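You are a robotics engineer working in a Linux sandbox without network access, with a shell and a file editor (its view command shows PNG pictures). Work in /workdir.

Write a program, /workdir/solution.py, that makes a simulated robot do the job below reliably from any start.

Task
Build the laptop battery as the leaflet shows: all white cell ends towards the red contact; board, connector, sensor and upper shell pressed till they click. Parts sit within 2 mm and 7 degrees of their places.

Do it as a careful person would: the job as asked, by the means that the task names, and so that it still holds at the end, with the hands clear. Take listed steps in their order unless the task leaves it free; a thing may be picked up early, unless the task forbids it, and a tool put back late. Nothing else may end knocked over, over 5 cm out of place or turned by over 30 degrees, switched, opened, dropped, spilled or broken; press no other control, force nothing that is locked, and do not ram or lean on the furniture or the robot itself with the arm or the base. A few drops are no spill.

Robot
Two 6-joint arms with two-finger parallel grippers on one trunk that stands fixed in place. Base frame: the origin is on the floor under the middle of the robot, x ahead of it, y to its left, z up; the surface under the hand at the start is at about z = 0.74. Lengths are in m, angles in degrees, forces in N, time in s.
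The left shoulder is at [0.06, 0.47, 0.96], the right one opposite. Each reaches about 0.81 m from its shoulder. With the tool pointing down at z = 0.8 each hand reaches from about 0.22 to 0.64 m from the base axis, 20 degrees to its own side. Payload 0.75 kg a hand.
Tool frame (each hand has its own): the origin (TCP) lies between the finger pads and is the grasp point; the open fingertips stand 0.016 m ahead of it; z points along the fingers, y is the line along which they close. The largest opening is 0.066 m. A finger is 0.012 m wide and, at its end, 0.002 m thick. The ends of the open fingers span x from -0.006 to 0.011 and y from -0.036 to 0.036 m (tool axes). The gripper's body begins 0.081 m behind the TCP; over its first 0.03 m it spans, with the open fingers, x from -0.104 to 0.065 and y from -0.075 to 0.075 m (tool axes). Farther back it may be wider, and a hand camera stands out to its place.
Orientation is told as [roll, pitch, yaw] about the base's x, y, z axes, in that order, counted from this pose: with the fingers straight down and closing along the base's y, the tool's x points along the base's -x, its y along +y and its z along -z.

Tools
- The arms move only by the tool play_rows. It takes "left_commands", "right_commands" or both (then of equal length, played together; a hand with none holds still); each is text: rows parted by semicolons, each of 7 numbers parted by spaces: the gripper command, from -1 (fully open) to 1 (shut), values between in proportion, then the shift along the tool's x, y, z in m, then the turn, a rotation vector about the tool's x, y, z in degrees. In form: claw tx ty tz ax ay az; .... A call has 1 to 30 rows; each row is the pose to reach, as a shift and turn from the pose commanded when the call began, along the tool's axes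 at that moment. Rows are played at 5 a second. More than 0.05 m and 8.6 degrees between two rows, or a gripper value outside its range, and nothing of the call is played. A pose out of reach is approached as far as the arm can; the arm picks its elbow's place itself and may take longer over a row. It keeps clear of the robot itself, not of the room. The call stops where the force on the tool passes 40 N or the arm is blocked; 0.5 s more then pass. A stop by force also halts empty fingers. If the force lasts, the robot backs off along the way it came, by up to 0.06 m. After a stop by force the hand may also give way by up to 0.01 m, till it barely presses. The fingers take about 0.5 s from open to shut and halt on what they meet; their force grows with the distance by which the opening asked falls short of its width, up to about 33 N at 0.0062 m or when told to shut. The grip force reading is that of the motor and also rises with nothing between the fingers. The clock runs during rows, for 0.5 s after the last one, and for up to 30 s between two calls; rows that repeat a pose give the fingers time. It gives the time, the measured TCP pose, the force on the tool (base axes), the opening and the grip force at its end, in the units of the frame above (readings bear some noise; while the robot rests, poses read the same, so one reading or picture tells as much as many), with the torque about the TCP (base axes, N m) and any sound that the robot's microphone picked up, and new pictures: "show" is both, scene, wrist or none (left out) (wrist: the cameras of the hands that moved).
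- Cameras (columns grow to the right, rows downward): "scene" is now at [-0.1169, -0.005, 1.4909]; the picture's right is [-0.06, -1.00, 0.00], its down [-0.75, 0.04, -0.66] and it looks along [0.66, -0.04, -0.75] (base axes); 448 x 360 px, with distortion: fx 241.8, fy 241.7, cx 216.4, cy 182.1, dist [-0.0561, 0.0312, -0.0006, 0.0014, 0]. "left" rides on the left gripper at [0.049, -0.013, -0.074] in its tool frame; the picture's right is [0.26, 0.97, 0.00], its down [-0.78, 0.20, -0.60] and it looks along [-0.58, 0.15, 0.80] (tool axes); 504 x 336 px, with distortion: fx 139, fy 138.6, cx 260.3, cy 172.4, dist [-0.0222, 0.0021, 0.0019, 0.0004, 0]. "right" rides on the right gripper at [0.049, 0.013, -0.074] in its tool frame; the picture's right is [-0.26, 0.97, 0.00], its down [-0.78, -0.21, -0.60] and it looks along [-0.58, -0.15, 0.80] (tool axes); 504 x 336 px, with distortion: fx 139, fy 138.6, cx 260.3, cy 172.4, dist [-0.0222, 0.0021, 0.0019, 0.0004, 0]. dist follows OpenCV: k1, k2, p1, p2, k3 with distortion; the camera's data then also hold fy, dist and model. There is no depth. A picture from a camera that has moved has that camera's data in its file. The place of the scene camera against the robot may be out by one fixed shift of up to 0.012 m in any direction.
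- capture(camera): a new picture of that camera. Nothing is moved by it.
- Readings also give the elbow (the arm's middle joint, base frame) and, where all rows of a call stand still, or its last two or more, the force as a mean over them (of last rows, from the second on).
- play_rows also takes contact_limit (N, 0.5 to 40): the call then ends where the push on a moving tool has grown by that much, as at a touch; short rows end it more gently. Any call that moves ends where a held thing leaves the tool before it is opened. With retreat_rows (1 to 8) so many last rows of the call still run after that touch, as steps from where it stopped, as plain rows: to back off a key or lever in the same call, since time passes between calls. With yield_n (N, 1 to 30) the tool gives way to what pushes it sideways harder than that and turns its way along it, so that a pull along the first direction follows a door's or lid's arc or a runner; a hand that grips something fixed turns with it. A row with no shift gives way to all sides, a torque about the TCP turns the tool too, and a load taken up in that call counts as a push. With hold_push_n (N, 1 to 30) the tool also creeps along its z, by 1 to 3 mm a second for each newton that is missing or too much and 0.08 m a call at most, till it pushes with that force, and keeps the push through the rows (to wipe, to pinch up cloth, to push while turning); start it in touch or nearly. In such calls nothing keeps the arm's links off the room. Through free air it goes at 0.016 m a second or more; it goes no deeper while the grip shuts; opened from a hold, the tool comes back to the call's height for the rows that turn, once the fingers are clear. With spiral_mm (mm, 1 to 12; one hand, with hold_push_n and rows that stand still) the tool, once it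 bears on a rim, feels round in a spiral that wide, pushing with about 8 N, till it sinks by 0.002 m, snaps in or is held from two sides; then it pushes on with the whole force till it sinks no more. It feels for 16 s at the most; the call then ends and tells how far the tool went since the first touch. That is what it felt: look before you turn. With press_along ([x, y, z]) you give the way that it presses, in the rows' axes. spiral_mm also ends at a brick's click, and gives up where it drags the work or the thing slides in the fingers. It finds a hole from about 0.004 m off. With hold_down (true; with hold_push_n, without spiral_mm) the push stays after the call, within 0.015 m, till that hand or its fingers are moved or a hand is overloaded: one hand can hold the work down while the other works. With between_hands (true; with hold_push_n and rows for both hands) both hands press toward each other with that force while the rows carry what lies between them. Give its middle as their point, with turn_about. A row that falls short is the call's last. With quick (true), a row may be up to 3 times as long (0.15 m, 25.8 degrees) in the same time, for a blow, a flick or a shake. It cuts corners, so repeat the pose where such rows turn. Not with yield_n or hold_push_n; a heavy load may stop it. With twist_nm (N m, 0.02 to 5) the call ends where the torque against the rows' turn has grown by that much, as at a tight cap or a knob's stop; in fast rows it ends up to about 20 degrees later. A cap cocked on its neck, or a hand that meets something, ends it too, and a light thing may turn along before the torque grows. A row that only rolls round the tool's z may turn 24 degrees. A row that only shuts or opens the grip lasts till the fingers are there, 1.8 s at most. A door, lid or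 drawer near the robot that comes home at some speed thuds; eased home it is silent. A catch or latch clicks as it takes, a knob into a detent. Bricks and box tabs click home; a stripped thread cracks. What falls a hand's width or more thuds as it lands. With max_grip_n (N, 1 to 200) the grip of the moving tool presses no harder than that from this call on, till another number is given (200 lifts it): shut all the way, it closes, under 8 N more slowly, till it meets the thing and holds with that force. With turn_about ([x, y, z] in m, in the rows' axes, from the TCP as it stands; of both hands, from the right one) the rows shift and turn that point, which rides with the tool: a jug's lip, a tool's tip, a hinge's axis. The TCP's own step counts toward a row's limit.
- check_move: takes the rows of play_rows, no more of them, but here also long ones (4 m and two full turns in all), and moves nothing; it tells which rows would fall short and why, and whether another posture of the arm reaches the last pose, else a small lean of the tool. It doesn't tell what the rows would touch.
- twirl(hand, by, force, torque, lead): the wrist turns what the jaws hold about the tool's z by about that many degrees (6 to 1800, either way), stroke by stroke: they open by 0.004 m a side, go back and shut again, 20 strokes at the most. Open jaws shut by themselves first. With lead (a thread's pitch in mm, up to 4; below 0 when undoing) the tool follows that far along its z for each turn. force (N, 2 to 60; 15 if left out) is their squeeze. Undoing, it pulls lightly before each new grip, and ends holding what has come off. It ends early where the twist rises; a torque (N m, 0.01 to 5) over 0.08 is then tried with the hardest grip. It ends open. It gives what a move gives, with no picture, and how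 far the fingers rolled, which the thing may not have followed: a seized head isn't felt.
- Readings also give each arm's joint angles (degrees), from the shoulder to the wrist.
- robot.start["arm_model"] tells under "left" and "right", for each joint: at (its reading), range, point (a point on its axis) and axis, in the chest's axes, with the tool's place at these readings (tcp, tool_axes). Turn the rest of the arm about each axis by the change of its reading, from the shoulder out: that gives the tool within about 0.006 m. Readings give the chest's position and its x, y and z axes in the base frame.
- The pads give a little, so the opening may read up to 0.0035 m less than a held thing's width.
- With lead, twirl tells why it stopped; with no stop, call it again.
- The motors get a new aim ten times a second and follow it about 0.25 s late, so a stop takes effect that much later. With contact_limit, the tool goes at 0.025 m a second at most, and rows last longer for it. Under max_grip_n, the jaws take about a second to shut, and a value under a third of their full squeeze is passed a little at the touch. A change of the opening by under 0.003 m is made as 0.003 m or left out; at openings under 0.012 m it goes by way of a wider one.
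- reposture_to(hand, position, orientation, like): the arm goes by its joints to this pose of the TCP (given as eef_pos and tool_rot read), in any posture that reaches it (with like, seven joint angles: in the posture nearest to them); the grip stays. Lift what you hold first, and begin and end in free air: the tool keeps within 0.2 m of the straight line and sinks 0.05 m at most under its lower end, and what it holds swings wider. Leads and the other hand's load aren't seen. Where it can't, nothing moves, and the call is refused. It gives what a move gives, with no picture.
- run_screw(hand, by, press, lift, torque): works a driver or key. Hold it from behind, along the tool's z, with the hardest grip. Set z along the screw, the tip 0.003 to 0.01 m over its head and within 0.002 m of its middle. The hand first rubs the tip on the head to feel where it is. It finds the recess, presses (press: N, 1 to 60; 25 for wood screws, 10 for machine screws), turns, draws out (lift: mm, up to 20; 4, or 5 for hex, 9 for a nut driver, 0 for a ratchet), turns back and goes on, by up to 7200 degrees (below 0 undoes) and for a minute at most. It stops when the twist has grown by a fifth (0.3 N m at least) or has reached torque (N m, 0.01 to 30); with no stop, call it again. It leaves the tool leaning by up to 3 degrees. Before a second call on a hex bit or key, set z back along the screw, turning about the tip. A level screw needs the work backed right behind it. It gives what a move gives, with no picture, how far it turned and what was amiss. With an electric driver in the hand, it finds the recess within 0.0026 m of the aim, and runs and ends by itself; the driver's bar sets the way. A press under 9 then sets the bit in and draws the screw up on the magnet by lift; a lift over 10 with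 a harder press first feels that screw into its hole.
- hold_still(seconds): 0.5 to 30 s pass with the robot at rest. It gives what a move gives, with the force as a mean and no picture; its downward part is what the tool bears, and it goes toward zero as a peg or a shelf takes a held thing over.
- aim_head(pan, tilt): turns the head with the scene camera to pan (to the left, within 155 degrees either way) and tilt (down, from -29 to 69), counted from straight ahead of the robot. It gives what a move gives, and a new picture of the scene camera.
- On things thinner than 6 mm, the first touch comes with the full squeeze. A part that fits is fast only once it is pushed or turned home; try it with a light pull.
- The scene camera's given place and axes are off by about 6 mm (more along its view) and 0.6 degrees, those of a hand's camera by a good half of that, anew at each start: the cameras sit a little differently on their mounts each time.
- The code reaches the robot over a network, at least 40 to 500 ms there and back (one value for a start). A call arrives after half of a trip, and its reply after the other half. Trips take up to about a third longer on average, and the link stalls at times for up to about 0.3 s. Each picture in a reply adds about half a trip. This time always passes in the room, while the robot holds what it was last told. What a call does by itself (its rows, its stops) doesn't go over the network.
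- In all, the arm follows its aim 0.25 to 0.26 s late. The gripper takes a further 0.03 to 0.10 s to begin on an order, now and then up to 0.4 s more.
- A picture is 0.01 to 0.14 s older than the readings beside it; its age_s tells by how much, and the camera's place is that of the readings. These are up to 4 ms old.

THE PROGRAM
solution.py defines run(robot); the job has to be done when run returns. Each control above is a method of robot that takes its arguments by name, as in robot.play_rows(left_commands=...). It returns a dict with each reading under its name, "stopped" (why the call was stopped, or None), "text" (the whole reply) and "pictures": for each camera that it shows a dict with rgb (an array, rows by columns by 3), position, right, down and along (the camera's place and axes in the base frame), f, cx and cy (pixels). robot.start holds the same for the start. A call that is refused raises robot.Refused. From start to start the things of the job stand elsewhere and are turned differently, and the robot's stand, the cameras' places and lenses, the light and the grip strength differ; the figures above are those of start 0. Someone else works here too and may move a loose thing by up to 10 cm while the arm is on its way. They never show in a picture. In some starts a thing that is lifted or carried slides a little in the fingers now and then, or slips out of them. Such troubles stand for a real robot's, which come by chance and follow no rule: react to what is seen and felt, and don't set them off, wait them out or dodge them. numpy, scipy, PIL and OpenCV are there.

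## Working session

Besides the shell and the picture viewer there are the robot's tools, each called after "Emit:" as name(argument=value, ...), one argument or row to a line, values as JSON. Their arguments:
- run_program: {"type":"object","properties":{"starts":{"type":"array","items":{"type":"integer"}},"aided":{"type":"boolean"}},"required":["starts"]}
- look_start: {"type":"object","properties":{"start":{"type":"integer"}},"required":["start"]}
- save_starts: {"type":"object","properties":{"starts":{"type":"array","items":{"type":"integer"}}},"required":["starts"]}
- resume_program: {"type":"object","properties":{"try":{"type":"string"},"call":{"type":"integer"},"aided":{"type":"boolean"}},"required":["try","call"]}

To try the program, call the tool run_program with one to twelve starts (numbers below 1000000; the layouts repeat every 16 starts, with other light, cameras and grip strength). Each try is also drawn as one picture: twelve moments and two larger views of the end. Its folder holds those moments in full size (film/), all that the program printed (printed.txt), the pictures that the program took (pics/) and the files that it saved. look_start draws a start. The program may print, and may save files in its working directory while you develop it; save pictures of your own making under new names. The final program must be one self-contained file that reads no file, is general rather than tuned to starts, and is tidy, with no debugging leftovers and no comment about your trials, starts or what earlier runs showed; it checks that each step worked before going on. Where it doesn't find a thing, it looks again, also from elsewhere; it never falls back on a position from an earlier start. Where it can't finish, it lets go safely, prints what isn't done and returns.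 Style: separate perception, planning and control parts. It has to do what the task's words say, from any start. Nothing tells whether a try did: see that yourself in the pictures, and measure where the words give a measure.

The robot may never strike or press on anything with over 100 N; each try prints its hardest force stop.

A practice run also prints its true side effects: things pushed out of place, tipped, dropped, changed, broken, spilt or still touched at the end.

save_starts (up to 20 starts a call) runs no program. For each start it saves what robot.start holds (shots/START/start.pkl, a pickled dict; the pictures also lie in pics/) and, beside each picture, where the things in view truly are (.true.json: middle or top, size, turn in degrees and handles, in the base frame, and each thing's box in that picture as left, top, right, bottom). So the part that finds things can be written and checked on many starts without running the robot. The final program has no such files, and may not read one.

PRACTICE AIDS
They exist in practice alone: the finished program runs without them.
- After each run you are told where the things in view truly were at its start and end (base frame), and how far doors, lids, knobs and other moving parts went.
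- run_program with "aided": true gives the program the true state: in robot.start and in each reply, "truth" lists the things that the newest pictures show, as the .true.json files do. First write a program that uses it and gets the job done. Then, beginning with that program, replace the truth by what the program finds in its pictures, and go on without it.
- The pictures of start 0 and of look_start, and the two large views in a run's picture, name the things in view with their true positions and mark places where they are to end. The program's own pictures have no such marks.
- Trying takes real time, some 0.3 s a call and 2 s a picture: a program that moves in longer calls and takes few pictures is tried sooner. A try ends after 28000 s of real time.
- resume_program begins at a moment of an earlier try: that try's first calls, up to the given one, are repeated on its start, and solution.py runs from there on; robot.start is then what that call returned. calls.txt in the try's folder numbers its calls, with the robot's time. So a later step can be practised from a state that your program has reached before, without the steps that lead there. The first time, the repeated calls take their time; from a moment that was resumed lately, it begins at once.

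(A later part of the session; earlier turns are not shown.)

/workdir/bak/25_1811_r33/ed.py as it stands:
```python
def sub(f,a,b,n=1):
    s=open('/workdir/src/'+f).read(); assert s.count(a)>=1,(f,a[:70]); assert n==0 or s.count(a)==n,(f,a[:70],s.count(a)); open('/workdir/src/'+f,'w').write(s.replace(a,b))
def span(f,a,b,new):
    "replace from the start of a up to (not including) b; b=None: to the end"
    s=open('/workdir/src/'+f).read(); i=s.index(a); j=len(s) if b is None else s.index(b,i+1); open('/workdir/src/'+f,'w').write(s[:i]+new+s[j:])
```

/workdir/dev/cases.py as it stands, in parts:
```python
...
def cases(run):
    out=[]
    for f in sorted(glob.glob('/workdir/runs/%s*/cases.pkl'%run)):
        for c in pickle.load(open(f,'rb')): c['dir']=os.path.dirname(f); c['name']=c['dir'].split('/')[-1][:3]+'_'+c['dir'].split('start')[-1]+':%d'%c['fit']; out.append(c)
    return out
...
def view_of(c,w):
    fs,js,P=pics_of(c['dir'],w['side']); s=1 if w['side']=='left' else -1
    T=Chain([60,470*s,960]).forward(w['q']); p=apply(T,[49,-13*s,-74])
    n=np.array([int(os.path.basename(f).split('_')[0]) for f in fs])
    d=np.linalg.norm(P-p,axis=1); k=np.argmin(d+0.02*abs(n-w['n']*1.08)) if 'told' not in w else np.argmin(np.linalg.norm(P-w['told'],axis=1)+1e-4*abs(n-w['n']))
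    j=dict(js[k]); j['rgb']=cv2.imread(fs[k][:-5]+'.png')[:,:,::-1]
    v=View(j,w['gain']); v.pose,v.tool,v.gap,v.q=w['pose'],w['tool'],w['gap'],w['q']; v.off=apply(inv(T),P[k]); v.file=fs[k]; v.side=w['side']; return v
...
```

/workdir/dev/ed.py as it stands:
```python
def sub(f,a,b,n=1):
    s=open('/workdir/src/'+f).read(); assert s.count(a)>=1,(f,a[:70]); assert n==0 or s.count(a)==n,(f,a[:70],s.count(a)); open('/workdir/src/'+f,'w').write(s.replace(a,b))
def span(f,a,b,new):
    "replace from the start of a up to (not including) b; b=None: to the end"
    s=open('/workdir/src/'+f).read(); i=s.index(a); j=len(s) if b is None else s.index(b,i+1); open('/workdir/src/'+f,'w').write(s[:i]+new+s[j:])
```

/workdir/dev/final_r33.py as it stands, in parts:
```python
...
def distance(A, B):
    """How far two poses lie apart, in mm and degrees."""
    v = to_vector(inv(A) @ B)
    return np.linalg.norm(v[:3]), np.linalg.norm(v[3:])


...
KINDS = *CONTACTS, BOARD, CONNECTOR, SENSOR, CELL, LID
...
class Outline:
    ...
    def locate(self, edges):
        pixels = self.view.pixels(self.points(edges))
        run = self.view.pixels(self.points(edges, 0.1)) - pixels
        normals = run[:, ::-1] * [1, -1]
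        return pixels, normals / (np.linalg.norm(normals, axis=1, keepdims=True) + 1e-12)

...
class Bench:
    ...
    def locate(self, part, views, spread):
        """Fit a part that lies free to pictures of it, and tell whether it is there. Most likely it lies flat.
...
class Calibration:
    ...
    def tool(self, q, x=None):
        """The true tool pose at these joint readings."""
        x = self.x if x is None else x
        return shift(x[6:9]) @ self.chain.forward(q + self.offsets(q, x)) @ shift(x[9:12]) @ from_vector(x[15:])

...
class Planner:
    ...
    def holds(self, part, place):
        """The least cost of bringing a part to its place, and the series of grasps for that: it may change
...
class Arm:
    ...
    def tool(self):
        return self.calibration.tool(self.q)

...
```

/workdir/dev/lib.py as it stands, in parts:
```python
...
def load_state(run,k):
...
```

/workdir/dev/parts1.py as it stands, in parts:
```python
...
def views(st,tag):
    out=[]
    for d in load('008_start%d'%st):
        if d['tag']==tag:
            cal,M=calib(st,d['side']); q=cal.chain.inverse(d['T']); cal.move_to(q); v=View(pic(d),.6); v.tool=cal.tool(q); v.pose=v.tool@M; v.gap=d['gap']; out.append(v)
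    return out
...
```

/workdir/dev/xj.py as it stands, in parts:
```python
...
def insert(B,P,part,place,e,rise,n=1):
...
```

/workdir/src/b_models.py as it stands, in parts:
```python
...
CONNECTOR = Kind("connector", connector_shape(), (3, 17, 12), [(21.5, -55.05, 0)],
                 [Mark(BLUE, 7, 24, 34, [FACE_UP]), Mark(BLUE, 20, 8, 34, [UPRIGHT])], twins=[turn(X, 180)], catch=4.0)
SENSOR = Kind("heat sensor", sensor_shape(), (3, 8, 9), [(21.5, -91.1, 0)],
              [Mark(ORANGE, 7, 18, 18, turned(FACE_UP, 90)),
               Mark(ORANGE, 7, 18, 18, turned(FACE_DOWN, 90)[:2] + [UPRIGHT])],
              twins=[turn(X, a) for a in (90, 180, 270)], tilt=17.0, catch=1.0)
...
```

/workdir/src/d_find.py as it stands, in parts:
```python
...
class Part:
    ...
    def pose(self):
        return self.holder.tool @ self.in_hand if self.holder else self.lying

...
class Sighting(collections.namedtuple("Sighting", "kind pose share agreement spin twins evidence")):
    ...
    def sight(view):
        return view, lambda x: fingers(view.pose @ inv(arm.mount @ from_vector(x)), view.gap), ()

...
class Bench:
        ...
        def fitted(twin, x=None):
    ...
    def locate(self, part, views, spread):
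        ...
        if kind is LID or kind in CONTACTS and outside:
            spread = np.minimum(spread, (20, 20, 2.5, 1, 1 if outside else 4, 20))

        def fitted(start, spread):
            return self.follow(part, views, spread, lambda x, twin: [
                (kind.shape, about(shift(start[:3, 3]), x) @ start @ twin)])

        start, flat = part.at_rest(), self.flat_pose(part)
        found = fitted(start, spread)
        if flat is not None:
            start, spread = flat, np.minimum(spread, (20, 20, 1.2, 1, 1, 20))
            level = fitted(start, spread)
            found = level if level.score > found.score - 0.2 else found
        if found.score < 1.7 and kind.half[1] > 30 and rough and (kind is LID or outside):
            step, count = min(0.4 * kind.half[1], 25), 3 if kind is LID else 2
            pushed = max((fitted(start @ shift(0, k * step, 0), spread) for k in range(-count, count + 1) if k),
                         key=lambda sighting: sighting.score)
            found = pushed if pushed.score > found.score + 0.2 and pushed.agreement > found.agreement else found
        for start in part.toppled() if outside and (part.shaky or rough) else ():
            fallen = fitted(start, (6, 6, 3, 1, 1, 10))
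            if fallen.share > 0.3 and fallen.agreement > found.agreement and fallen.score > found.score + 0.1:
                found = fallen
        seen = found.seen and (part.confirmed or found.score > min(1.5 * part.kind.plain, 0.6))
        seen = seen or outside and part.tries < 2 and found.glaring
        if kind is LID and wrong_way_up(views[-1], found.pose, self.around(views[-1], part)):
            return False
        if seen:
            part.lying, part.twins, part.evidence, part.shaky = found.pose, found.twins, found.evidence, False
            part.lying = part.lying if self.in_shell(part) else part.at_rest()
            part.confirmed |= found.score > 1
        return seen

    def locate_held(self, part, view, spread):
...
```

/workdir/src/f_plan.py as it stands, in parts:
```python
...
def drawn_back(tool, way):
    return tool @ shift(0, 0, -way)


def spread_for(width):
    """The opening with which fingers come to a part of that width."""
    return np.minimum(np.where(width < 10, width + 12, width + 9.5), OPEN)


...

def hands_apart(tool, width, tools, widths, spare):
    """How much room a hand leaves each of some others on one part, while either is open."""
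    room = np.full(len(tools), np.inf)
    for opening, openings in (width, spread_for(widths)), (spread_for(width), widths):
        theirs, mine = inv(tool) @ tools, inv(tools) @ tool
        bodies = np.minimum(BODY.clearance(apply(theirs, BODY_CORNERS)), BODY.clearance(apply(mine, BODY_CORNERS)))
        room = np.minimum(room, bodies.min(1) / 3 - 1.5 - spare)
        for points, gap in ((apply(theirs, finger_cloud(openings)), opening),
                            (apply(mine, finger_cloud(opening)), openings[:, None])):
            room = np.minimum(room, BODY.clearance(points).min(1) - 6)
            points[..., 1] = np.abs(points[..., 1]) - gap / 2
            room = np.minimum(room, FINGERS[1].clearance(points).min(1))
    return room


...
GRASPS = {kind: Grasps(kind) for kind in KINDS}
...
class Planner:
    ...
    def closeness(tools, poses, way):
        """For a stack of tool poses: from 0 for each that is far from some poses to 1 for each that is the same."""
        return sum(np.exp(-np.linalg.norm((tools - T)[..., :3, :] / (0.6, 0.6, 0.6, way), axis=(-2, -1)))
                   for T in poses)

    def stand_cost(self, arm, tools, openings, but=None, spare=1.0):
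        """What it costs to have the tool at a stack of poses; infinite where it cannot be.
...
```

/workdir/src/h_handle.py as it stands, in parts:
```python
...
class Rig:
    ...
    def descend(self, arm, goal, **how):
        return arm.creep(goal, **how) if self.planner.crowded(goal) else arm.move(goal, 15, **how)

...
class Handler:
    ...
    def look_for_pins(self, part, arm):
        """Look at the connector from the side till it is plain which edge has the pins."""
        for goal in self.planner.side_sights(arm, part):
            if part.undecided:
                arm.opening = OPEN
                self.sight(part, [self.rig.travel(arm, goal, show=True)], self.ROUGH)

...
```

```bash
cd /workdir && grep -n "def come_to" -A62 src/h_handle.py | cut -d- -f2- | cut -c1-150; grep -n "def stand_cost" -A28 src/f_plan.py | cut -c1-150
```

```text
169:    def come_to(self, part, grasp):
        """Bring the open fingers up to a part, and tell whether the grasp still fits it."""
        arm, planned = grasp.arm, part.lying
        if part.kind is CONNECTOR and part.undecided:
            self.look_for_pins(part, arm)
            if distance(planned, part.lying)[1] > 25:
                return False
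        arm.opening = max(spread_for(grasp.width), 30)
        views = [self.rig.travel(arm, drawn_back(part.lying @ grasp.tool, 45), show=True)]
        self.sight(part, views, self.ROUGH)
        tips = apply(part.lying @ grasp.tool, finger_cloud(arm.opening))
        for other in self.bench.parts:
            if other is not part and other.place is None and clearance(tips, [(other.kind.solid, other.lying)]) < 8:
                self.bench.locate(other, views, self.ROUGH / 2)
        if distance(planned, part.lying)[1] > 25 or np.isinf(
                self.planner.stand_cost(arm, part.lying @ grasp.tool[None], spread_for(grasp.width), part, 0.3)[0]):
            return False
        arm.opening, planned = spread_for(grasp.width), part.lying
        views.append(self.rig.descend(arm, drawn_back(planned @ grasp.tool, 15), show=True))
        self.sight(part, views, self.NEAR)
        return distance(planned, part.lying)[1] < 25

    def pick(self, part, grasp):
        if part.tries > 4:
            self.bench.lose(part)
            raise Trouble("the %s cannot be picked up" % part.kind.name)
        part.tries += 1
        self.planner.tried.append(part.lying @ grasp.tool)
        self.rig.make_way(grasp.arm)
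        if self.come_to(part, grasp):
            self.close_on(part, grasp)
        self.planner.tried.pop()
        if part.holder:
            self.lift(part)

    def lift(self, part):
        if self.bench.in_shell(part) and part.pose[2, 3] < TABLE_Z + 30 and not self.draw_out(part, 10):
            self.let_go(part)
            raise Trouble("the %s is stuck in the lower shell" % part.kind.name)
        self.watch(part, part.holder.move(shift(0, 0, 24) @ part.holder.tool, 8, show=True))

    def draw_out(self, part, rise):
        """Lift a part straight off the light lower shell. If that is seen to come along, lower it and
        lift in another way. False if the part does not come free."""
        arm, shell = part.holder, self.bench.shell
        arm.relax()
        start, middle = arm.tool, pose(shell[:3, :3], part.pose[:3, 3])
        if rise < 1.5 or part.kind in (CELL, LID):
            return True
        for pitch, yaw in (0, 0), (0, 2), (0, -2), (6, 0), (-6, 0):
            lifted = about(middle, [0, 0, rise, pitch, 0, yaw]) @ start
            if not self.bench.shell_lifted(arm.bear(lifted, 0.2 * shell[:3, 0], 4, show=True)):
                return True
            note("CAME ALONG", pitch, yaw)  #dev
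            arm.move(start, 2, free=False)
        return False

    def hand_over(self, part, giving, taking):
        giver, taker, planned = giving.arm, taking.arm, part.in_hand
        self.rig.park(taker)
        self.watch(part, self.rig.travel(giver, self.planner.meeting(part, giving, taking) @ giving.tool, show=True))
        if np.greater(distance(planned, part.in_hand), (3, 8)).any():
            return
188:    def stand_cost(self, arm, tools, openings, but=None, spare=1.0):
189-        """What it costs to have the tool at a stack of poses; infinite where it cannot be.
190-        Plans for later keep something to spare, so that a closer look does not upset them."""
191-        cost, able = np.full(tools.shape[:-2], np.inf), tools[..., 2, 2] < -0.6 - 0.06 * spare
192-        margin = np.zeros(able.shape)
193-        margin[able] = np.minimum(arm.calibration.margin(tools[able]),
194-                                  arm.calibration.margin(drawn_back(tools[able], 35)) + 1)
195-        able &= margin > 2.5 * spare
196-        if able.any():
197-            solids, chosen = self.bench.solids(but), tools[able]
198-            tips = apply(chosen, finger_cloud(np.broadcast_to(openings, able.shape)[able]))
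199-            body, beside = apply(chosen, BODY_POINTS), clearance(tips, solids)
200-            over = np.minimum(clearance(body, solids), body[..., 2].min(1) - TABLE_Z)
201-            cramped = self.bench.clutter.cost(tips, body) if self.bench.clutter else 0
202-            clear = (tips[..., 2].min(1) > TABLE_Z - 5 + 2 * spare) & (beside > spare - 0.8) & (over > 6 * spare)
203-            cost[able] = np.where(clear, 2 / (1 + beside.clip(0)) ** 2 + 8 / over.clip(3) + 4 / margin[able].clip(2)
204-                                  + 3 * (1 + chosen[:, 2, 2]) + cramped + 10 * self.closeness(chosen, arm.mishaps, 60),
205-                                  np.inf)
206-        return cost
207-
208-    def pick_costs(self, arm, part, but=None):
209-        """For each symmetry and grasp. A grasp like one that has been tried in vain costs more, and
210-        so does one with a finger higher than the other: a cell would roll out under it."""
211-        grasps = GRASPS[part.kind]
212-        tools = part.lying @ grasps.spun
213-        return (self.stand_cost(arm, tools, spread_for(grasps.widths), but or part) + grasps.costs
214-                + 2 * self.closeness(tools, self.tried, 20) + 50 * np.abs(tools[..., 2, 1]) ** 3)
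215-
216-    def least_pick_cost(self, part, but=None):
```

```bash
cd /workdir && nproc; for d in runs/033_start* runs/034_start245; do echo "$d $(stat -c '%y' $d/printed.txt | cut -c12-19) $(ls -tr $d/pics | head -1 | xargs -I{} stat -c '%y' $d/pics/{} | cut -c12-19)"; done; grep -n "def close_on" -A26 src/h_handle.py | cut -d- -f2- | cut -c1-150; grep -n "shaky" src/*.py | cut -c1-170
```

```text
2
runs/033_start236 17:23:05 00:00:00
runs/033_start237 17:28:06 00:00:00
runs/033_start238 17:24:19 00:00:00
runs/033_start239 17:26:53 00:00:00
runs/033_start240 17:27:29 00:00:00
runs/033_start241 17:22:09 00:00:00
runs/033_start242 17:21:18 00:00:00
runs/033_start243 17:26:43 00:00:00
runs/033_start244 17:22:42 00:00:00
runs/033_start245 17:58:30 00:00:00
runs/033_start246 17:21:01 00:00:00
runs/033_start247 17:27:48 00:00:00
runs/034_start245 18:31:02 00:00:00
138:    def close_on(self, part, grasp):
        """The last of the way to a part, and the grip. A finger that lands on the edge of the upper shell
        is not pushed on, for that would tip it over."""
        arm, goal = grasp.arm, part.lying @ grasp.tool
        part.tries, part.shaky = part.tries + 1, True
        arm.settle(drawn_back(goal, 11), 1.0)
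        arm.move(goal, 5, free=False)
        if part.kind is not LID or part.holder:
            arm.settle(goal, 1.2, tries=2, free=False)
        elif arm.miss(goal)[2] > -4.5:
            arm.settle(goal, 2.5, tries=2, free=False)
        miss = arm.miss(goal)
        note("at the grasp", arm.side, miss)  #dev
        if np.linalg.norm(miss) > 4.5:
            arm.mishaps += [goal] if np.linalg.norm(miss) > 8 and not part.holder else []
            raise Trouble("the fingers do not get to the %s" % part.kind.name)
        if miss[2] < -0.8 and not part.holder:
            arm.relax()
        arm.grip(0, 5)
        note("gap %.1f of %.1f" % (arm.gap, grasp.width))  #dev
        if not max(0.45 * grasp.width, grasp.width - 4) < arm.gap < grasp.width + (2.5 if part.kind is LID else 0.5):
            raise Trouble("the fingers have not got the %s" % part.kind.name)
        part.grasped(arm, grasp.width)

    def look_for_pins(self, part, arm):
        """Look at the connector from the side till it is plain which edge has the pins."""
        for goal in self.planner.side_sights(arm, part):
src/d_find.py:11:        self.place, self.confirmed, self.shaky = None, False, False
src/d_find.py:87:        self.lying, self.holder, self.shaky = self.pose, None, True
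src/d_find.py:215:                    self.parts[-1].confirmed, self.parts[-1].shaky = score > 0.75, not laid_out
src/d_find.py:334:        for start in part.toppled() if outside and (part.shaky or rough) else ():
src/d_find.py:343:            part.lying, part.twins, part.evidence, part.shaky = found.pose, found.twins, found.evidence, False
src/h_handle.py:142:        part.tries, part.shaky = part.tries + 1, True
```

```bash
cd /workdir && python3 - <<'E'
import sys; sys.path.insert(0,'dev')
from ed import *
sub('d_find.py',"self.place, self.confirmed, self.shaky = None, False, False","self.place, self.confirmed, self.shaky, self.propped = None, False, False, False")
sub('d_find.py',"self.lying, self.holder, self.shaky = self.pose, None, True","self.lying, self.holder, self.shaky, self.propped = self.pose, None, True, False")
sub('d_find.py',"""        found = fitted(start, spread)
        if flat is not None:
            start, spread = flat, np.minimum(spread, (20, 20, 1.2, 1, 1, 20))
            level = fitted(start, spread)
            found = level if level.score > found.score - 0.2 else found
""","""        found = fitted(start, spread)
        propped = outside and kind in (CONNECTOR, SENSOR) and 0.13 < abs(found.pose[2, 1]) < 0.7
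        if flat is not None:
            start, spread = flat, np.minimum(spread, (20, 20, 1.2, 1, 1, 20))
            level = fitted(start, spread)
            propped = propped and found.score > level.score
            found = level if level.score > found.score - 0.2 else found
""")
sub('d_find.py',"""            part.confirmed |= found.score > 1
""","""            part.confirmed |= found.score > 1
            part.propped |= propped
""")
sub('f_plan.py','''        so does one with a finger higher than the other: a cell would roll out under it."""
        grasps = GRASPS[part.kind]
        tools = part.lying @ grasps.spun
        return (self.stand_cost(arm, tools, spread_for(grasps.widths), but or part) + grasps.costs
                + 2 * self.closeness(tools, self.tried, 20) + 50 * np.abs(tools[..., 2, 1]) ** 3)
''','''        so does one with a finger higher than the other: a cell would roll out under it.
        A part that has one end propped up on something is better not taken by its ends."""
        grasps = GRASPS[part.kind]
        tools = part.lying @ grasps.spun
        return (self.stand_cost(arm, tools, spread_for(grasps.widths), but or part) + grasps.costs
                + 2 * self.closeness(tools, self.tried, 20) + 50 * np.abs(tools[..., 2, 1]) ** 3
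                + 5 * part.propped * by_ends(grasps.tools))
''')
sub('f_plan.py','''def hands_apart(''','''def by_ends(tools):
    """Whether tool poses, in a part's frame, close along its length."""
    return np.abs(tools[..., 1, 1]) > 0.7


def hands_apart(''')
sub('h_handle.py','''        arm, planned = grasp.arm, part.lying
        if part.kind is CONNECTOR and part.undecided:
            self.look_for_pins(part, arm)
            if distance(planned, part.lying)[1] > 25:
                return False
''','''        arm, planned, propped = grasp.arm, part.lying, part.propped

        def upset():
            return distance(planned, part.lying)[1] > 25 or part.propped and not propped and by_ends(grasp.tool)

        if part.kind is CONNECTOR and part.undecided:
            self.look_for_pins(part, arm)
            if upset():
                return False
''')
sub('h_handle.py','''        if distance(planned, part.lying)[1] > 25 or np.isinf(
                self.planner.stand_cost(arm, part.lying @ grasp.tool[None], spread_for(grasp.width), part, 0.3)[0]):
            return False
        arm.opening, planned = spread_for(grasp.width), part.lying
        views.append(self.rig.descend(arm, drawn_back(planned @ grasp.tool, 15), show=True))
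        self.sight(part, views, self.NEAR)
        return distance(planned, part.lying)[1] < 25
''','''        if upset() or np.isinf(
                self.planner.stand_cost(arm, part.lying @ grasp.tool[None], spread_for(grasp.width), part, 0.3)[0]):
            return False
        arm.opening, planned = spread_for(grasp.width), part.lying
        views.append(self.rig.descend(arm, drawn_back(planned @ grasp.tool, 15), show=True))
        self.sight(part, views, self.NEAR)
        return not upset()
''')
E
grep -n "pick_costs\|Part(\|copy.copy" src/*.py | cut -c1-170; grep -n "\.pick(" -B14 -A6 src/*.py | cut -c1-150; grep -n "^CONNECTOR\|^SENSOR" -A3 src/b_models.py | cut -c1-150
```

```text
src/d_detect.py:32:    painted = copy.copy(view)
src/d_find.py:214:                    self.parts.append(Part(kind, T))
src/f_plan.py:213:    def pick_costs(self, arm, part, but=None):
src/f_plan.py:224:        return min(self.pick_costs(arm, part, but).min() for arm in self.arms)
src/f_plan.py:269:            costs = self.pick_costs(arm, part)
src/f_plan.py:412:                moved = Part(part.kind, moved)
src/j_job.py-49-                self.recover()
src/j_job.py-50-            if self.done(place):
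src/j_job.py-51-                return
src/j_job.py-52-
src/j_job.py-53-    def awkward(self, part, cost, pulls):
src/j_job.py-54-        """Whether a part is better shifted before it is picked up. A cell rolls, so that comes late for it."""
src/j_job.py-55-        if self.bench.in_shell(part):
src/j_job.py-56-            return False
src/j_job.py-57-        missed = part.tries > 3 and pulls < 6 and part.kind not in CONTACTS
src/j_job.py-58-        dear = cost > self.DEAR and pulls < 3 and self.planner.least_pick_cost(part) > 1
src/j_job.py-59-        return missed and dear if part.kind is CELL else missed or dear
src/j_job.py-60-
src/j_job.py-61-    def advance(self, part, place, series):
src/j_job.py-62-        if not part.holder:
src/j_job.py:63:            self.hands.pick(part, series[0])
src/j_job.py-64-        elif series is None:
src/j_job.py-65-            self.hands.set_down(part)
src/j_job.py-66-        elif len(series) == 1:
src/j_job.py-67-            self.hands.put_in(part, place)
src/j_job.py-68-        elif series[1].in_air:
src/j_job.py-69-            self.hands.hand_over(part, *series[:2])
170:CONNECTOR = Kind("connector", connector_shape(), (3, 17, 12), [(21.5, -55.05, 0)],
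171-                 [Mark(BLUE, 7, 24, 34, [FACE_UP]), Mark(BLUE, 20, 8, 34, [UPRIGHT])], twins=[turn(X, 180)], catch=4.0)
172:SENSOR = Kind("heat sensor", sensor_shape(), (3, 8, 9), [(21.5, -91.1, 0)],
173-              [Mark(ORANGE, 7, 18, 18, turned(FACE_UP, 90)),
174-               Mark(ORANGE, 7, 18, 18, turned(FACE_DOWN, 90)[:2] + [UPRIGHT])],
175-              twins=[turn(X, a) for a in (90, 180, 270)], tilt=17.0, catch=1.0)
```

```bash
cd /workdir && python3 - <<'E'
import sys; sys.path.insert(0,'dev')
from ed import *
sub('d_find.py',"outside and kind in (CONNECTOR, SENSOR) and 0.13","outside and kind is CONNECTOR and 0.13")
E
grep -n "DEAR" src/*.py | head -3 | cut -c1-140; dev/final; python3 -m pyflakes solution.py 2>&1 | head; cat dev/lib.py | head -60; grep -n "def trace_case" -A22 dev/*.py src/*.py | cut -c1-170 | head -40
```

```text
src/j_job.py:8:    MOVES, SEARCHES, DEAR = 40, 7, 12.0
src/j_job.py:58:        dear = cost > self.DEAR and pulls < 3 and self.planner.least_pick_cost(part) > 1
lines 2905 longest 120 over 120: 0
python3.13: No module named pyflakes
import glob,pickle,sys,time,os,json
sys.path.insert(0,'/workdir/dev')
for _f in sorted(glob.glob('/workdir/src/[a-z]_*.py')): exec(compile(open(_f).read(),_f,'exec'))
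from mont import mont,bgr,zoom
np.set_printoptions(suppress=True,linewidth=200,precision=2)
if 'TABLE_TONE' not in globals(): TABLE_TONE=np.array([125.,132,138])
def overlay(view,bodies,others=(),crop=None,z=4,gamma=0.6,reach=400,col=(0,255,0)):
    o=Outline(view,bodies,others,reach)
    px=o.locate(o.edges(bodies))[0] if len(o.edge) else np.zeros((0,2))
    if crop is None:
        lo=np.maximum(px.min(0)-8,0).astype(int); hi=np.minimum(px.max(0)+8,[view.width,view.height]).astype(int); crop=(*lo,*hi)
    im=bgr({'rgb':view.rgb.clip(0,255).astype(np.uint8)},crop,z,False,gamma)
    for u,v in (px-crop[:2]+.5)*z:
        if 0<=u<im.shape[1] and 0<=v<im.shape[0]: im[int(v),int(u)]=col
    return im
def load(run): return pickle.load(open(glob.glob('/workdir/runs/%s/D.pkl'%run)[0],'rb'))
def pic(d): return d['o']['pictures'][d['side']]
def trace_fit(*a): pass
def trace_call(*a): pass
def note(*a): pass
def survey(s):
    D=load('012_start%d'%s); views=[]
    for d in D['views']:
        v=View(d['pic']); v.pose,v.tool,v.gap,v.q,v.side=d['pose'],d['tool'],d['gap'],d['q'],d['side']; views.append(v)
    S=View(D['scene']); S.rgb*=table_gain(S,D['shell'])
    for vs in(views[:9],views[9:]):
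        g=np.median([table_gain(v,D['shell']) for v in vs[:4]],0)
        for v in vs: v.rgb*=g
    return D,views,S
def truth_pose(t):
    T=shift(np.array(t['centre'])*1000); n=t['name']
    if 'contact' in n: return T@turn(Z,t['yaw'])
    if n in('control board','connector','heat sensor'): return T@turn(Z,t['yaw']+270)@turn(Y,t['tilt'])
    return T@turn(Z,t['yaw']+90)@turn(X,0)
def truth_parts(s):
    names={k.name:k for k in KINDS}; seen={}
    for f in sorted(glob.glob('/workdir/shots/%d/pics/*.true.json'%(s%16))):
        for t in json.load(open(f))['things']:
            if t['name'] in names: seen[tuple(t['centre'])]=(names[t['name']],truth_pose(t))
    return list(seen.values())

SHELL_AT=lambda s:np.array([448+50*(s%16 in(9,10,11)),[-40,60,-90,60,160,10,110,10,-40,-40,60,60,-40,-40,110,60][s%16],740.])
class FakeArm:
    def __init__(s,side):
        s.side,s.sign=side,1 if side=='left' else -1; s.chain=Chain([60,470*s.sign,960]); s.calibration=Calibration(s.chain); s.opening=66; s.mishaps=[]
        s.q=s.calibration.posture(pointing([300,380*s.sign,1010],-30*s.sign))
    def solids(s): return []
    tool=property(lambda s:s.calibration.tool(s.q))
def describe(T):
    return 'lean %.0f'%np.degrees(np.arccos(-T[2,2]))
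def load_state(run,k):
    S=pickle.load(open(glob.glob('/workdir/runs/%s*/st/%d.pkl'%(run,k))[0],'rb')); B=Bench(); B.shell,B.play=S['shell'],S['play']
    B.clutter=Clutter.__new__(Clutter); B.clutter.__dict__.update(S['clutter'])
    for d in S['parts']:
        p=Part(KINDS[d['kind']],d['lying']); p.__dict__.update(d,kind=p.kind); p.place=None if d['place'] is None else p.kind.places[d['place']]; B.parts.append(p)
    arms=[FakeArm('left'),FakeArm('right')]
    arms[1].other,arms[0].other=arms
    for a,d in zip(arms,S['arms']): a.calibration.x,a.calibration.P,a.calibration.q=d['cal']; a.mount=d['mount']
    return B,arms,Planner(B,arms)
def trace_case(*a): pass
dev/lib.py:60:def trace_case(*a): pass
dev/lib.py-61-def trace_tag(): return ''
--
dev/trace.py:74:def trace_case(B,part,views,spread,bodies,tag,T,seen):
dev/trace.py-75-    start=bodies(np.zeros(len(spread)),UPRIGHT)[0][1]; v=views[-1]; F=true_frame(B); true=None
dev/trace.py-76-    ts=[t for t in v.truth if t['name']==part.kind.name]
dev/trace.py-77-    if ts:
dev/trace.py-78-        t=min(ts,key=lambda t:np.linalg.norm(apply(F,np.array(t['centre'])*1000)-start[:3,3])); c=apply(F,np.array(t['centre'])*1000)
dev/trace.py-79-        true=dict(t,at=c); d=T[:3,3]-c
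dev/trace.py-80-        note('   truth',tag,'err',d,'tool',d@v.tool[:3,:3],'start off %.1f'%np.linalg.norm(start[:3,3]-c),'tilt',t['tilt'],'' if seen else 'UNSEEN')
dev/trace.py-81-    TR['cases'].append(dict(fit=TR['n']-1,tag=tag,kind=KINDS.index(part.kind),start=start,T=T,seen=seen,spread=np.array(spread),true=true,F=F,shell=B.shel
dev/trace.py-82-        in_hand=part.in_hand,holder_gap=part.holder.gap if part.holder else None,others=[(KINDS.index(p.kind),p.pose) for p in B.parts if p is not part],
dev/trace.py-83-        views=[dict(n=w.n,side=w.side,pose=w.pose,tool=w.tool,gap=w.gap,gain=w.gain,q=w.q) for w in views]))
dev/trace.py-84-_end=trace_end
dev/trace.py-85-def trace_end(): pickle.dump(TR['cases'],open('cases.pkl','wb')); _end()
dev/trace.py-86-import sys, traceback
dev/trace.py-87-def trace_tag():
dev/trace.py-88-    f=sys._getframe(2)
dev/trace.py-89-    while f:
dev/trace.py-90-        n={'locate':'lying','locate_held':'held','locate_offered':'offered'}.get(f.f_code.co_name)
dev/trace.py-91-        if n: return n
dev/trace.py-92-        f=f.f_back
dev/trace.py-93-def trace_error(): note('ERROR',traceback.format_exc()); print(traceback.format_exc())
```

```bash
cd /workdir && ls runs/029_start197/st runs/027_start165/st | tr '\n' ' '; cat > /tmp/t.py <<'E'
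from lib import *
for run in ('029_start197','027_start165'):
  for k in (5,):
    B,arms,P=load_state(run,k)
    c=[p for p in B.parts if p.kind is CONNECTOR][0]
    print(run,k,c.lying[:3,3],c.lying[2,:3],c.place)
    for prop in False,True:
        c.propped=prop; t=time.time()
        cost,series=P.holds(c,CONNECTOR.places[0])
        print(prop,round(cost,1),[(g.arm.side,g.width,g.in_air) for g in series or ()],round(time.time()-t,1))
E
timeout 120 dev/py /tmp/t.py; grep -ln "cases.pkl" dev/*.py /tmp/*.py | head
```

```text
runs/027_start165/st: 0.pkl 1.pkl 10.pkl 11.pkl 12.pkl 13.pkl 2.pkl 3.pkl 4.pkl 5.pkl 6.pkl 7.pkl 8.pkl 9.pkl  runs/029_start197/st: 0.pkl 1.pkl 10.pkl 11.pkl 12.pkl 13.pkl 2.pkl 3.pkl 4.pkl 5.pkl 6.pkl 7.pkl 8.pkl 9.pkl 029_start197 5 [ 315.   -252.5   743.21] [-1.  0.  0.] None
False 6.0 [('right', np.float64(34.0), False), ('left', np.float64(24.0), True), ('right', np.float64(6.0), True)] 2.4
True 6.7 [('right', np.float64(24.0), False), ('left', np.float64(24.0), True), ('right', np.float64(6.0), True)] 0.9
027_start165 5 [ 310.   -260.    743.21] [-1.  0.  0.] None
False 6.0 [('right', np.float64(34.0), False), ('left', np.float64(6.0), True)] 0.3
True 6.7 [('right', np.float64(24.0), False), ('left', np.float64(24.0), True), ('right', np.float64(6.0), True)] 0.2
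dev/cases.py
dev/connfit.py
dev/connstat.py
dev/seenstat.py
dev/t.py
dev/t_86.py
dev/t_q2.py
dev/t_q3.py
dev/t_q4.py
dev/t_q5.py
```

```bash
cd /workdir && cat dev/cases.py | head -50; sed -n 1,40p dev/t_q5.py | cut -c1-200
```

```text
from lib import *
def cases(run):
    out=[]
    for f in sorted(glob.glob('/workdir/runs/%s*/cases.pkl'%run)):
        for c in pickle.load(open(f,'rb')): c['dir']=os.path.dirname(f); c['name']=c['dir'].split('/')[-1][:3]+'_'+c['dir'].split('start')[-1]+':%d'%c['fit']; out.append(c)
    return out
@functools.lru_cache(None)
def pics_of(d,side):
    fs=sorted(glob.glob('%s/pics/*_%s.json'%(d,side)),key=lambda f:int(os.path.basename(f).split('_')[0])); js=[json.load(open(f)) for f in fs]
    return fs,js,np.array([j['position'] for j in js])*1000
def view_of(c,w):
    fs,js,P=pics_of(c['dir'],w['side']); s=1 if w['side']=='left' else -1
    T=Chain([60,470*s,960]).forward(w['q']); p=apply(T,[49,-13*s,-74])
    n=np.array([int(os.path.basename(f).split('_')[0]) for f in fs])
    d=np.linalg.norm(P-p,axis=1); k=np.argmin(d+0.02*abs(n-w['n']*1.08)) if 'told' not in w else np.argmin(np.linalg.norm(P-w['told'],axis=1)+1e-4*abs(n-w['n']))
    j=dict(js[k]); j['rgb']=cv2.imread(fs[k][:-5]+'.png')[:,:,::-1]
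    v=View(j,w['gain']); v.pose,v.tool,v.gap,v.q=w['pose'],w['tool'],w['gap'],w['q']; v.off=apply(inv(T),P[k]); v.file=fs[k]; v.side=w['side']; return v
def crop(v,T,kind,size=420,hmax=65,gamma=.6,flip=-1):
    px=v.project(apply(T,np.concatenate(kind.shape.corners)))
    lo,hi=px.min(0).clip(0),px.max(0).clip(max=(503,335)); m=(lo+hi)/2; h=min(max(hi-lo)/2+6,hmax)
    z=size/2/h*flip; M=np.array([[z,0,size/2-z*m[0]],[0,z,size/2-z*m[1]]])
    im=cv2.warpAffine(v.rgb.clip(0,255).astype(np.uint8)[:,:,::-1],M,(size,size),flags=cv2.INTER_CUBIC)
    return ((im/255.)**gamma*255).astype(np.uint8),M
def draw(im,M,v,bodies,others=(),col=(255,0,255)):
    o=Outline(v,bodies,others,400)
    if len(o.edge):
        for u,w in o.locate(o.edges(bodies))[0]@M[:,:2].T+M[:,2]:
            if 0<=u<im.shape[1]-1 and 0<=w<im.shape[0]-1: im[int(w+.5),int(u+.5)]=col
    return im
from lib import *
from cases import *
K=KINDS.index(CONNECTOR); t0=time.time(); n=0; cpu=0
runs=sorted(glob.glob('runs/0[12][0-9]_*'))[::-1][int(sys.argv[1])::2]
for d in runs:
    if not os.path.exists(d+'/cases.pkl'): continue
    for c in cases(os.path.basename(d)):
        if c['kind']!=K or not c['true']: continue
        try: v=view_of(c,c['views'][-1])
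        except Exception: continue
        T=c['T']; n+=1
        others=fingers(v.tool,v.gap)+[(KINDS[k].shape,T) for k,T in c['others']]+[(SHELL,c['shell']),(NEST,c['shell'])]
        if c['tag']=='offered': others+=fingers(T@inv(c['in_hand']),c['holder_gap']+1)
        t=time.process_time(); s=quarter_turns(v,T,others); cpu+=time.process_time()-t
        if s: print('ALARM',c['name'],c['tag'],len(s),'err %.1f'%np.linalg.norm(c['T'][:3,3]-c['true']['at']),'own %.1f'%stripes_seen(v,T,others),'twins',len(c['twins']),flush=True)
    if time.time()-t0>100: break
print('done',d,n,'cpu %.3f'%(cpu/n))
```

```bash
cd /workdir && cat > /tmp/t2.py <<'E'
from lib import *
from cases import *
K=KINDS.index(CONNECTOR)
for d in sorted(glob.glob('runs/02[5-9]_*')):
    if not os.path.exists(d+'/cases.pkl'): continue
    cs=[c for c in cases(os.path.basename(d)) if c['kind']==K and c['tag']=='lying' and c['T'][2,3]<750 and np.abs(c['T'][:2,3]-c['shell'][:2,3]).max()>45 and abs(c['T'][2,0])>.7]
    s=[abs(c['T'][2,1]) for c in cs]
    if s and max(s)>0.1: print(d,int(d.split('start')[1])%16,np.round(s,2))
# smoke test of locate
B,arms,P=load_state('029_start197',5)
c=[c for c in cases('029_start197') if c['fit']==128][0]
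p=[p for p in B.parts if p.kind is CONNECTOR][0]
vs=[view_of(c,w) for w in c['views']]
for v in vs: v.arm=arms[1]
try: print(B.locate(p,vs,c['spread']),p.propped,p.lying[2])
except Exception: import traceback; traceback.print_exc()
E
timeout 100 dev/py /tmp/t2.py 2>&1 | tail -30
```

```text
runs/025_start149 5 [0.26 0.01 0.27 0.01 0.05 0.02 0.   0.   0.   0.  ]
runs/026_start157 13 [0.14 0.13 0.12]
runs/027_start165 5 [0.01 0.   0.2  0.   0.18 0.01 0.05 0.03]
runs/027_start172 12 [0.12 0.11 0.1 ]
runs/027_start173 13 [0.14 0.13 0.12]
runs/029_start189 13 [0.12 0.12 0.12]
runs/029_start197 5 [0.25 0.02 0.25 0.01 0.06 0.02 0.01 0.   0.   0.   0.   0.  ]
True True [ -0.97  -0.25  -0.   747.45]
```

```bash
cd /workdir && python3 - <<'E'
import sys; sys.path.insert(0,'dev')
from ed import *
sub('d_find.py',"kind is CONNECTOR and 0.13","kind is CONNECTOR and 0.17")
E
dev/final && cp solution.py dev/final_r34.py && dev/save r34; python3 -c "import solution; print('ok')"; diff dev/final_r33.py solution.py
```

```text
lines 2905 longest 120 over 120: 0
ok
983c983
<         self.place, self.confirmed, self.shaky = None, False, False
---
>         self.place, self.confirmed, self.shaky, self.propped = None, False, False, False
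1059c1059
<         self.lying, self.holder, self.shaky = self.pose, None, True
---
>         self.lying, self.holder, self.shaky, self.propped = self.pose, None, True, False
1288a1289
>         propped = outside and kind is CONNECTOR and 0.17 < abs(found.pose[2, 1]) < 0.7
1291a1293
>             propped = propped and found.score > level.score
1309a1312
>             part.propped |= propped
1561a1565,1569
> def by_ends(tools):
>     """Whether tool poses, in a part's frame, close along its length."""
>     return np.abs(tools[..., 1, 1]) > 0.7
> 
> 
1710c1718,1719
<         so does one with a finger higher than the other: a cell would roll out under it."""
---
>         so does one with a finger higher than the other: a cell would roll out under it.
>         A part that has one end propped up on something is better not taken by its ends."""
1714c1723,1724
<                 + 2 * self.closeness(tools, self.tried, 20) + 50 * np.abs(tools[..., 2, 1]) ** 3)
---
>                 + 2 * self.closeness(tools, self.tried, 20) + 50 * np.abs(tools[..., 2, 1]) ** 3
>                 + 5 * part.propped * by_ends(grasps.tools))
2351c2361,2365
<         arm, planned = grasp.arm, part.lying
---
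>         arm, planned, propped = grasp.arm, part.lying, part.propped
> 
>         def upset():
>             return distance(planned, part.lying)[1] > 25 or part.propped and not propped and by_ends(grasp.tool)
> 
2354c2368
<             if distance(planned, part.lying)[1] > 25:
---
>             if upset():
2363c2377
<         if distance(planned, part.lying)[1] > 25 or np.isinf(
---
>         if upset() or np.isinf(
2369c2383
<         return distance(planned, part.lying)[1] < 25
---
>         return not upset()
```

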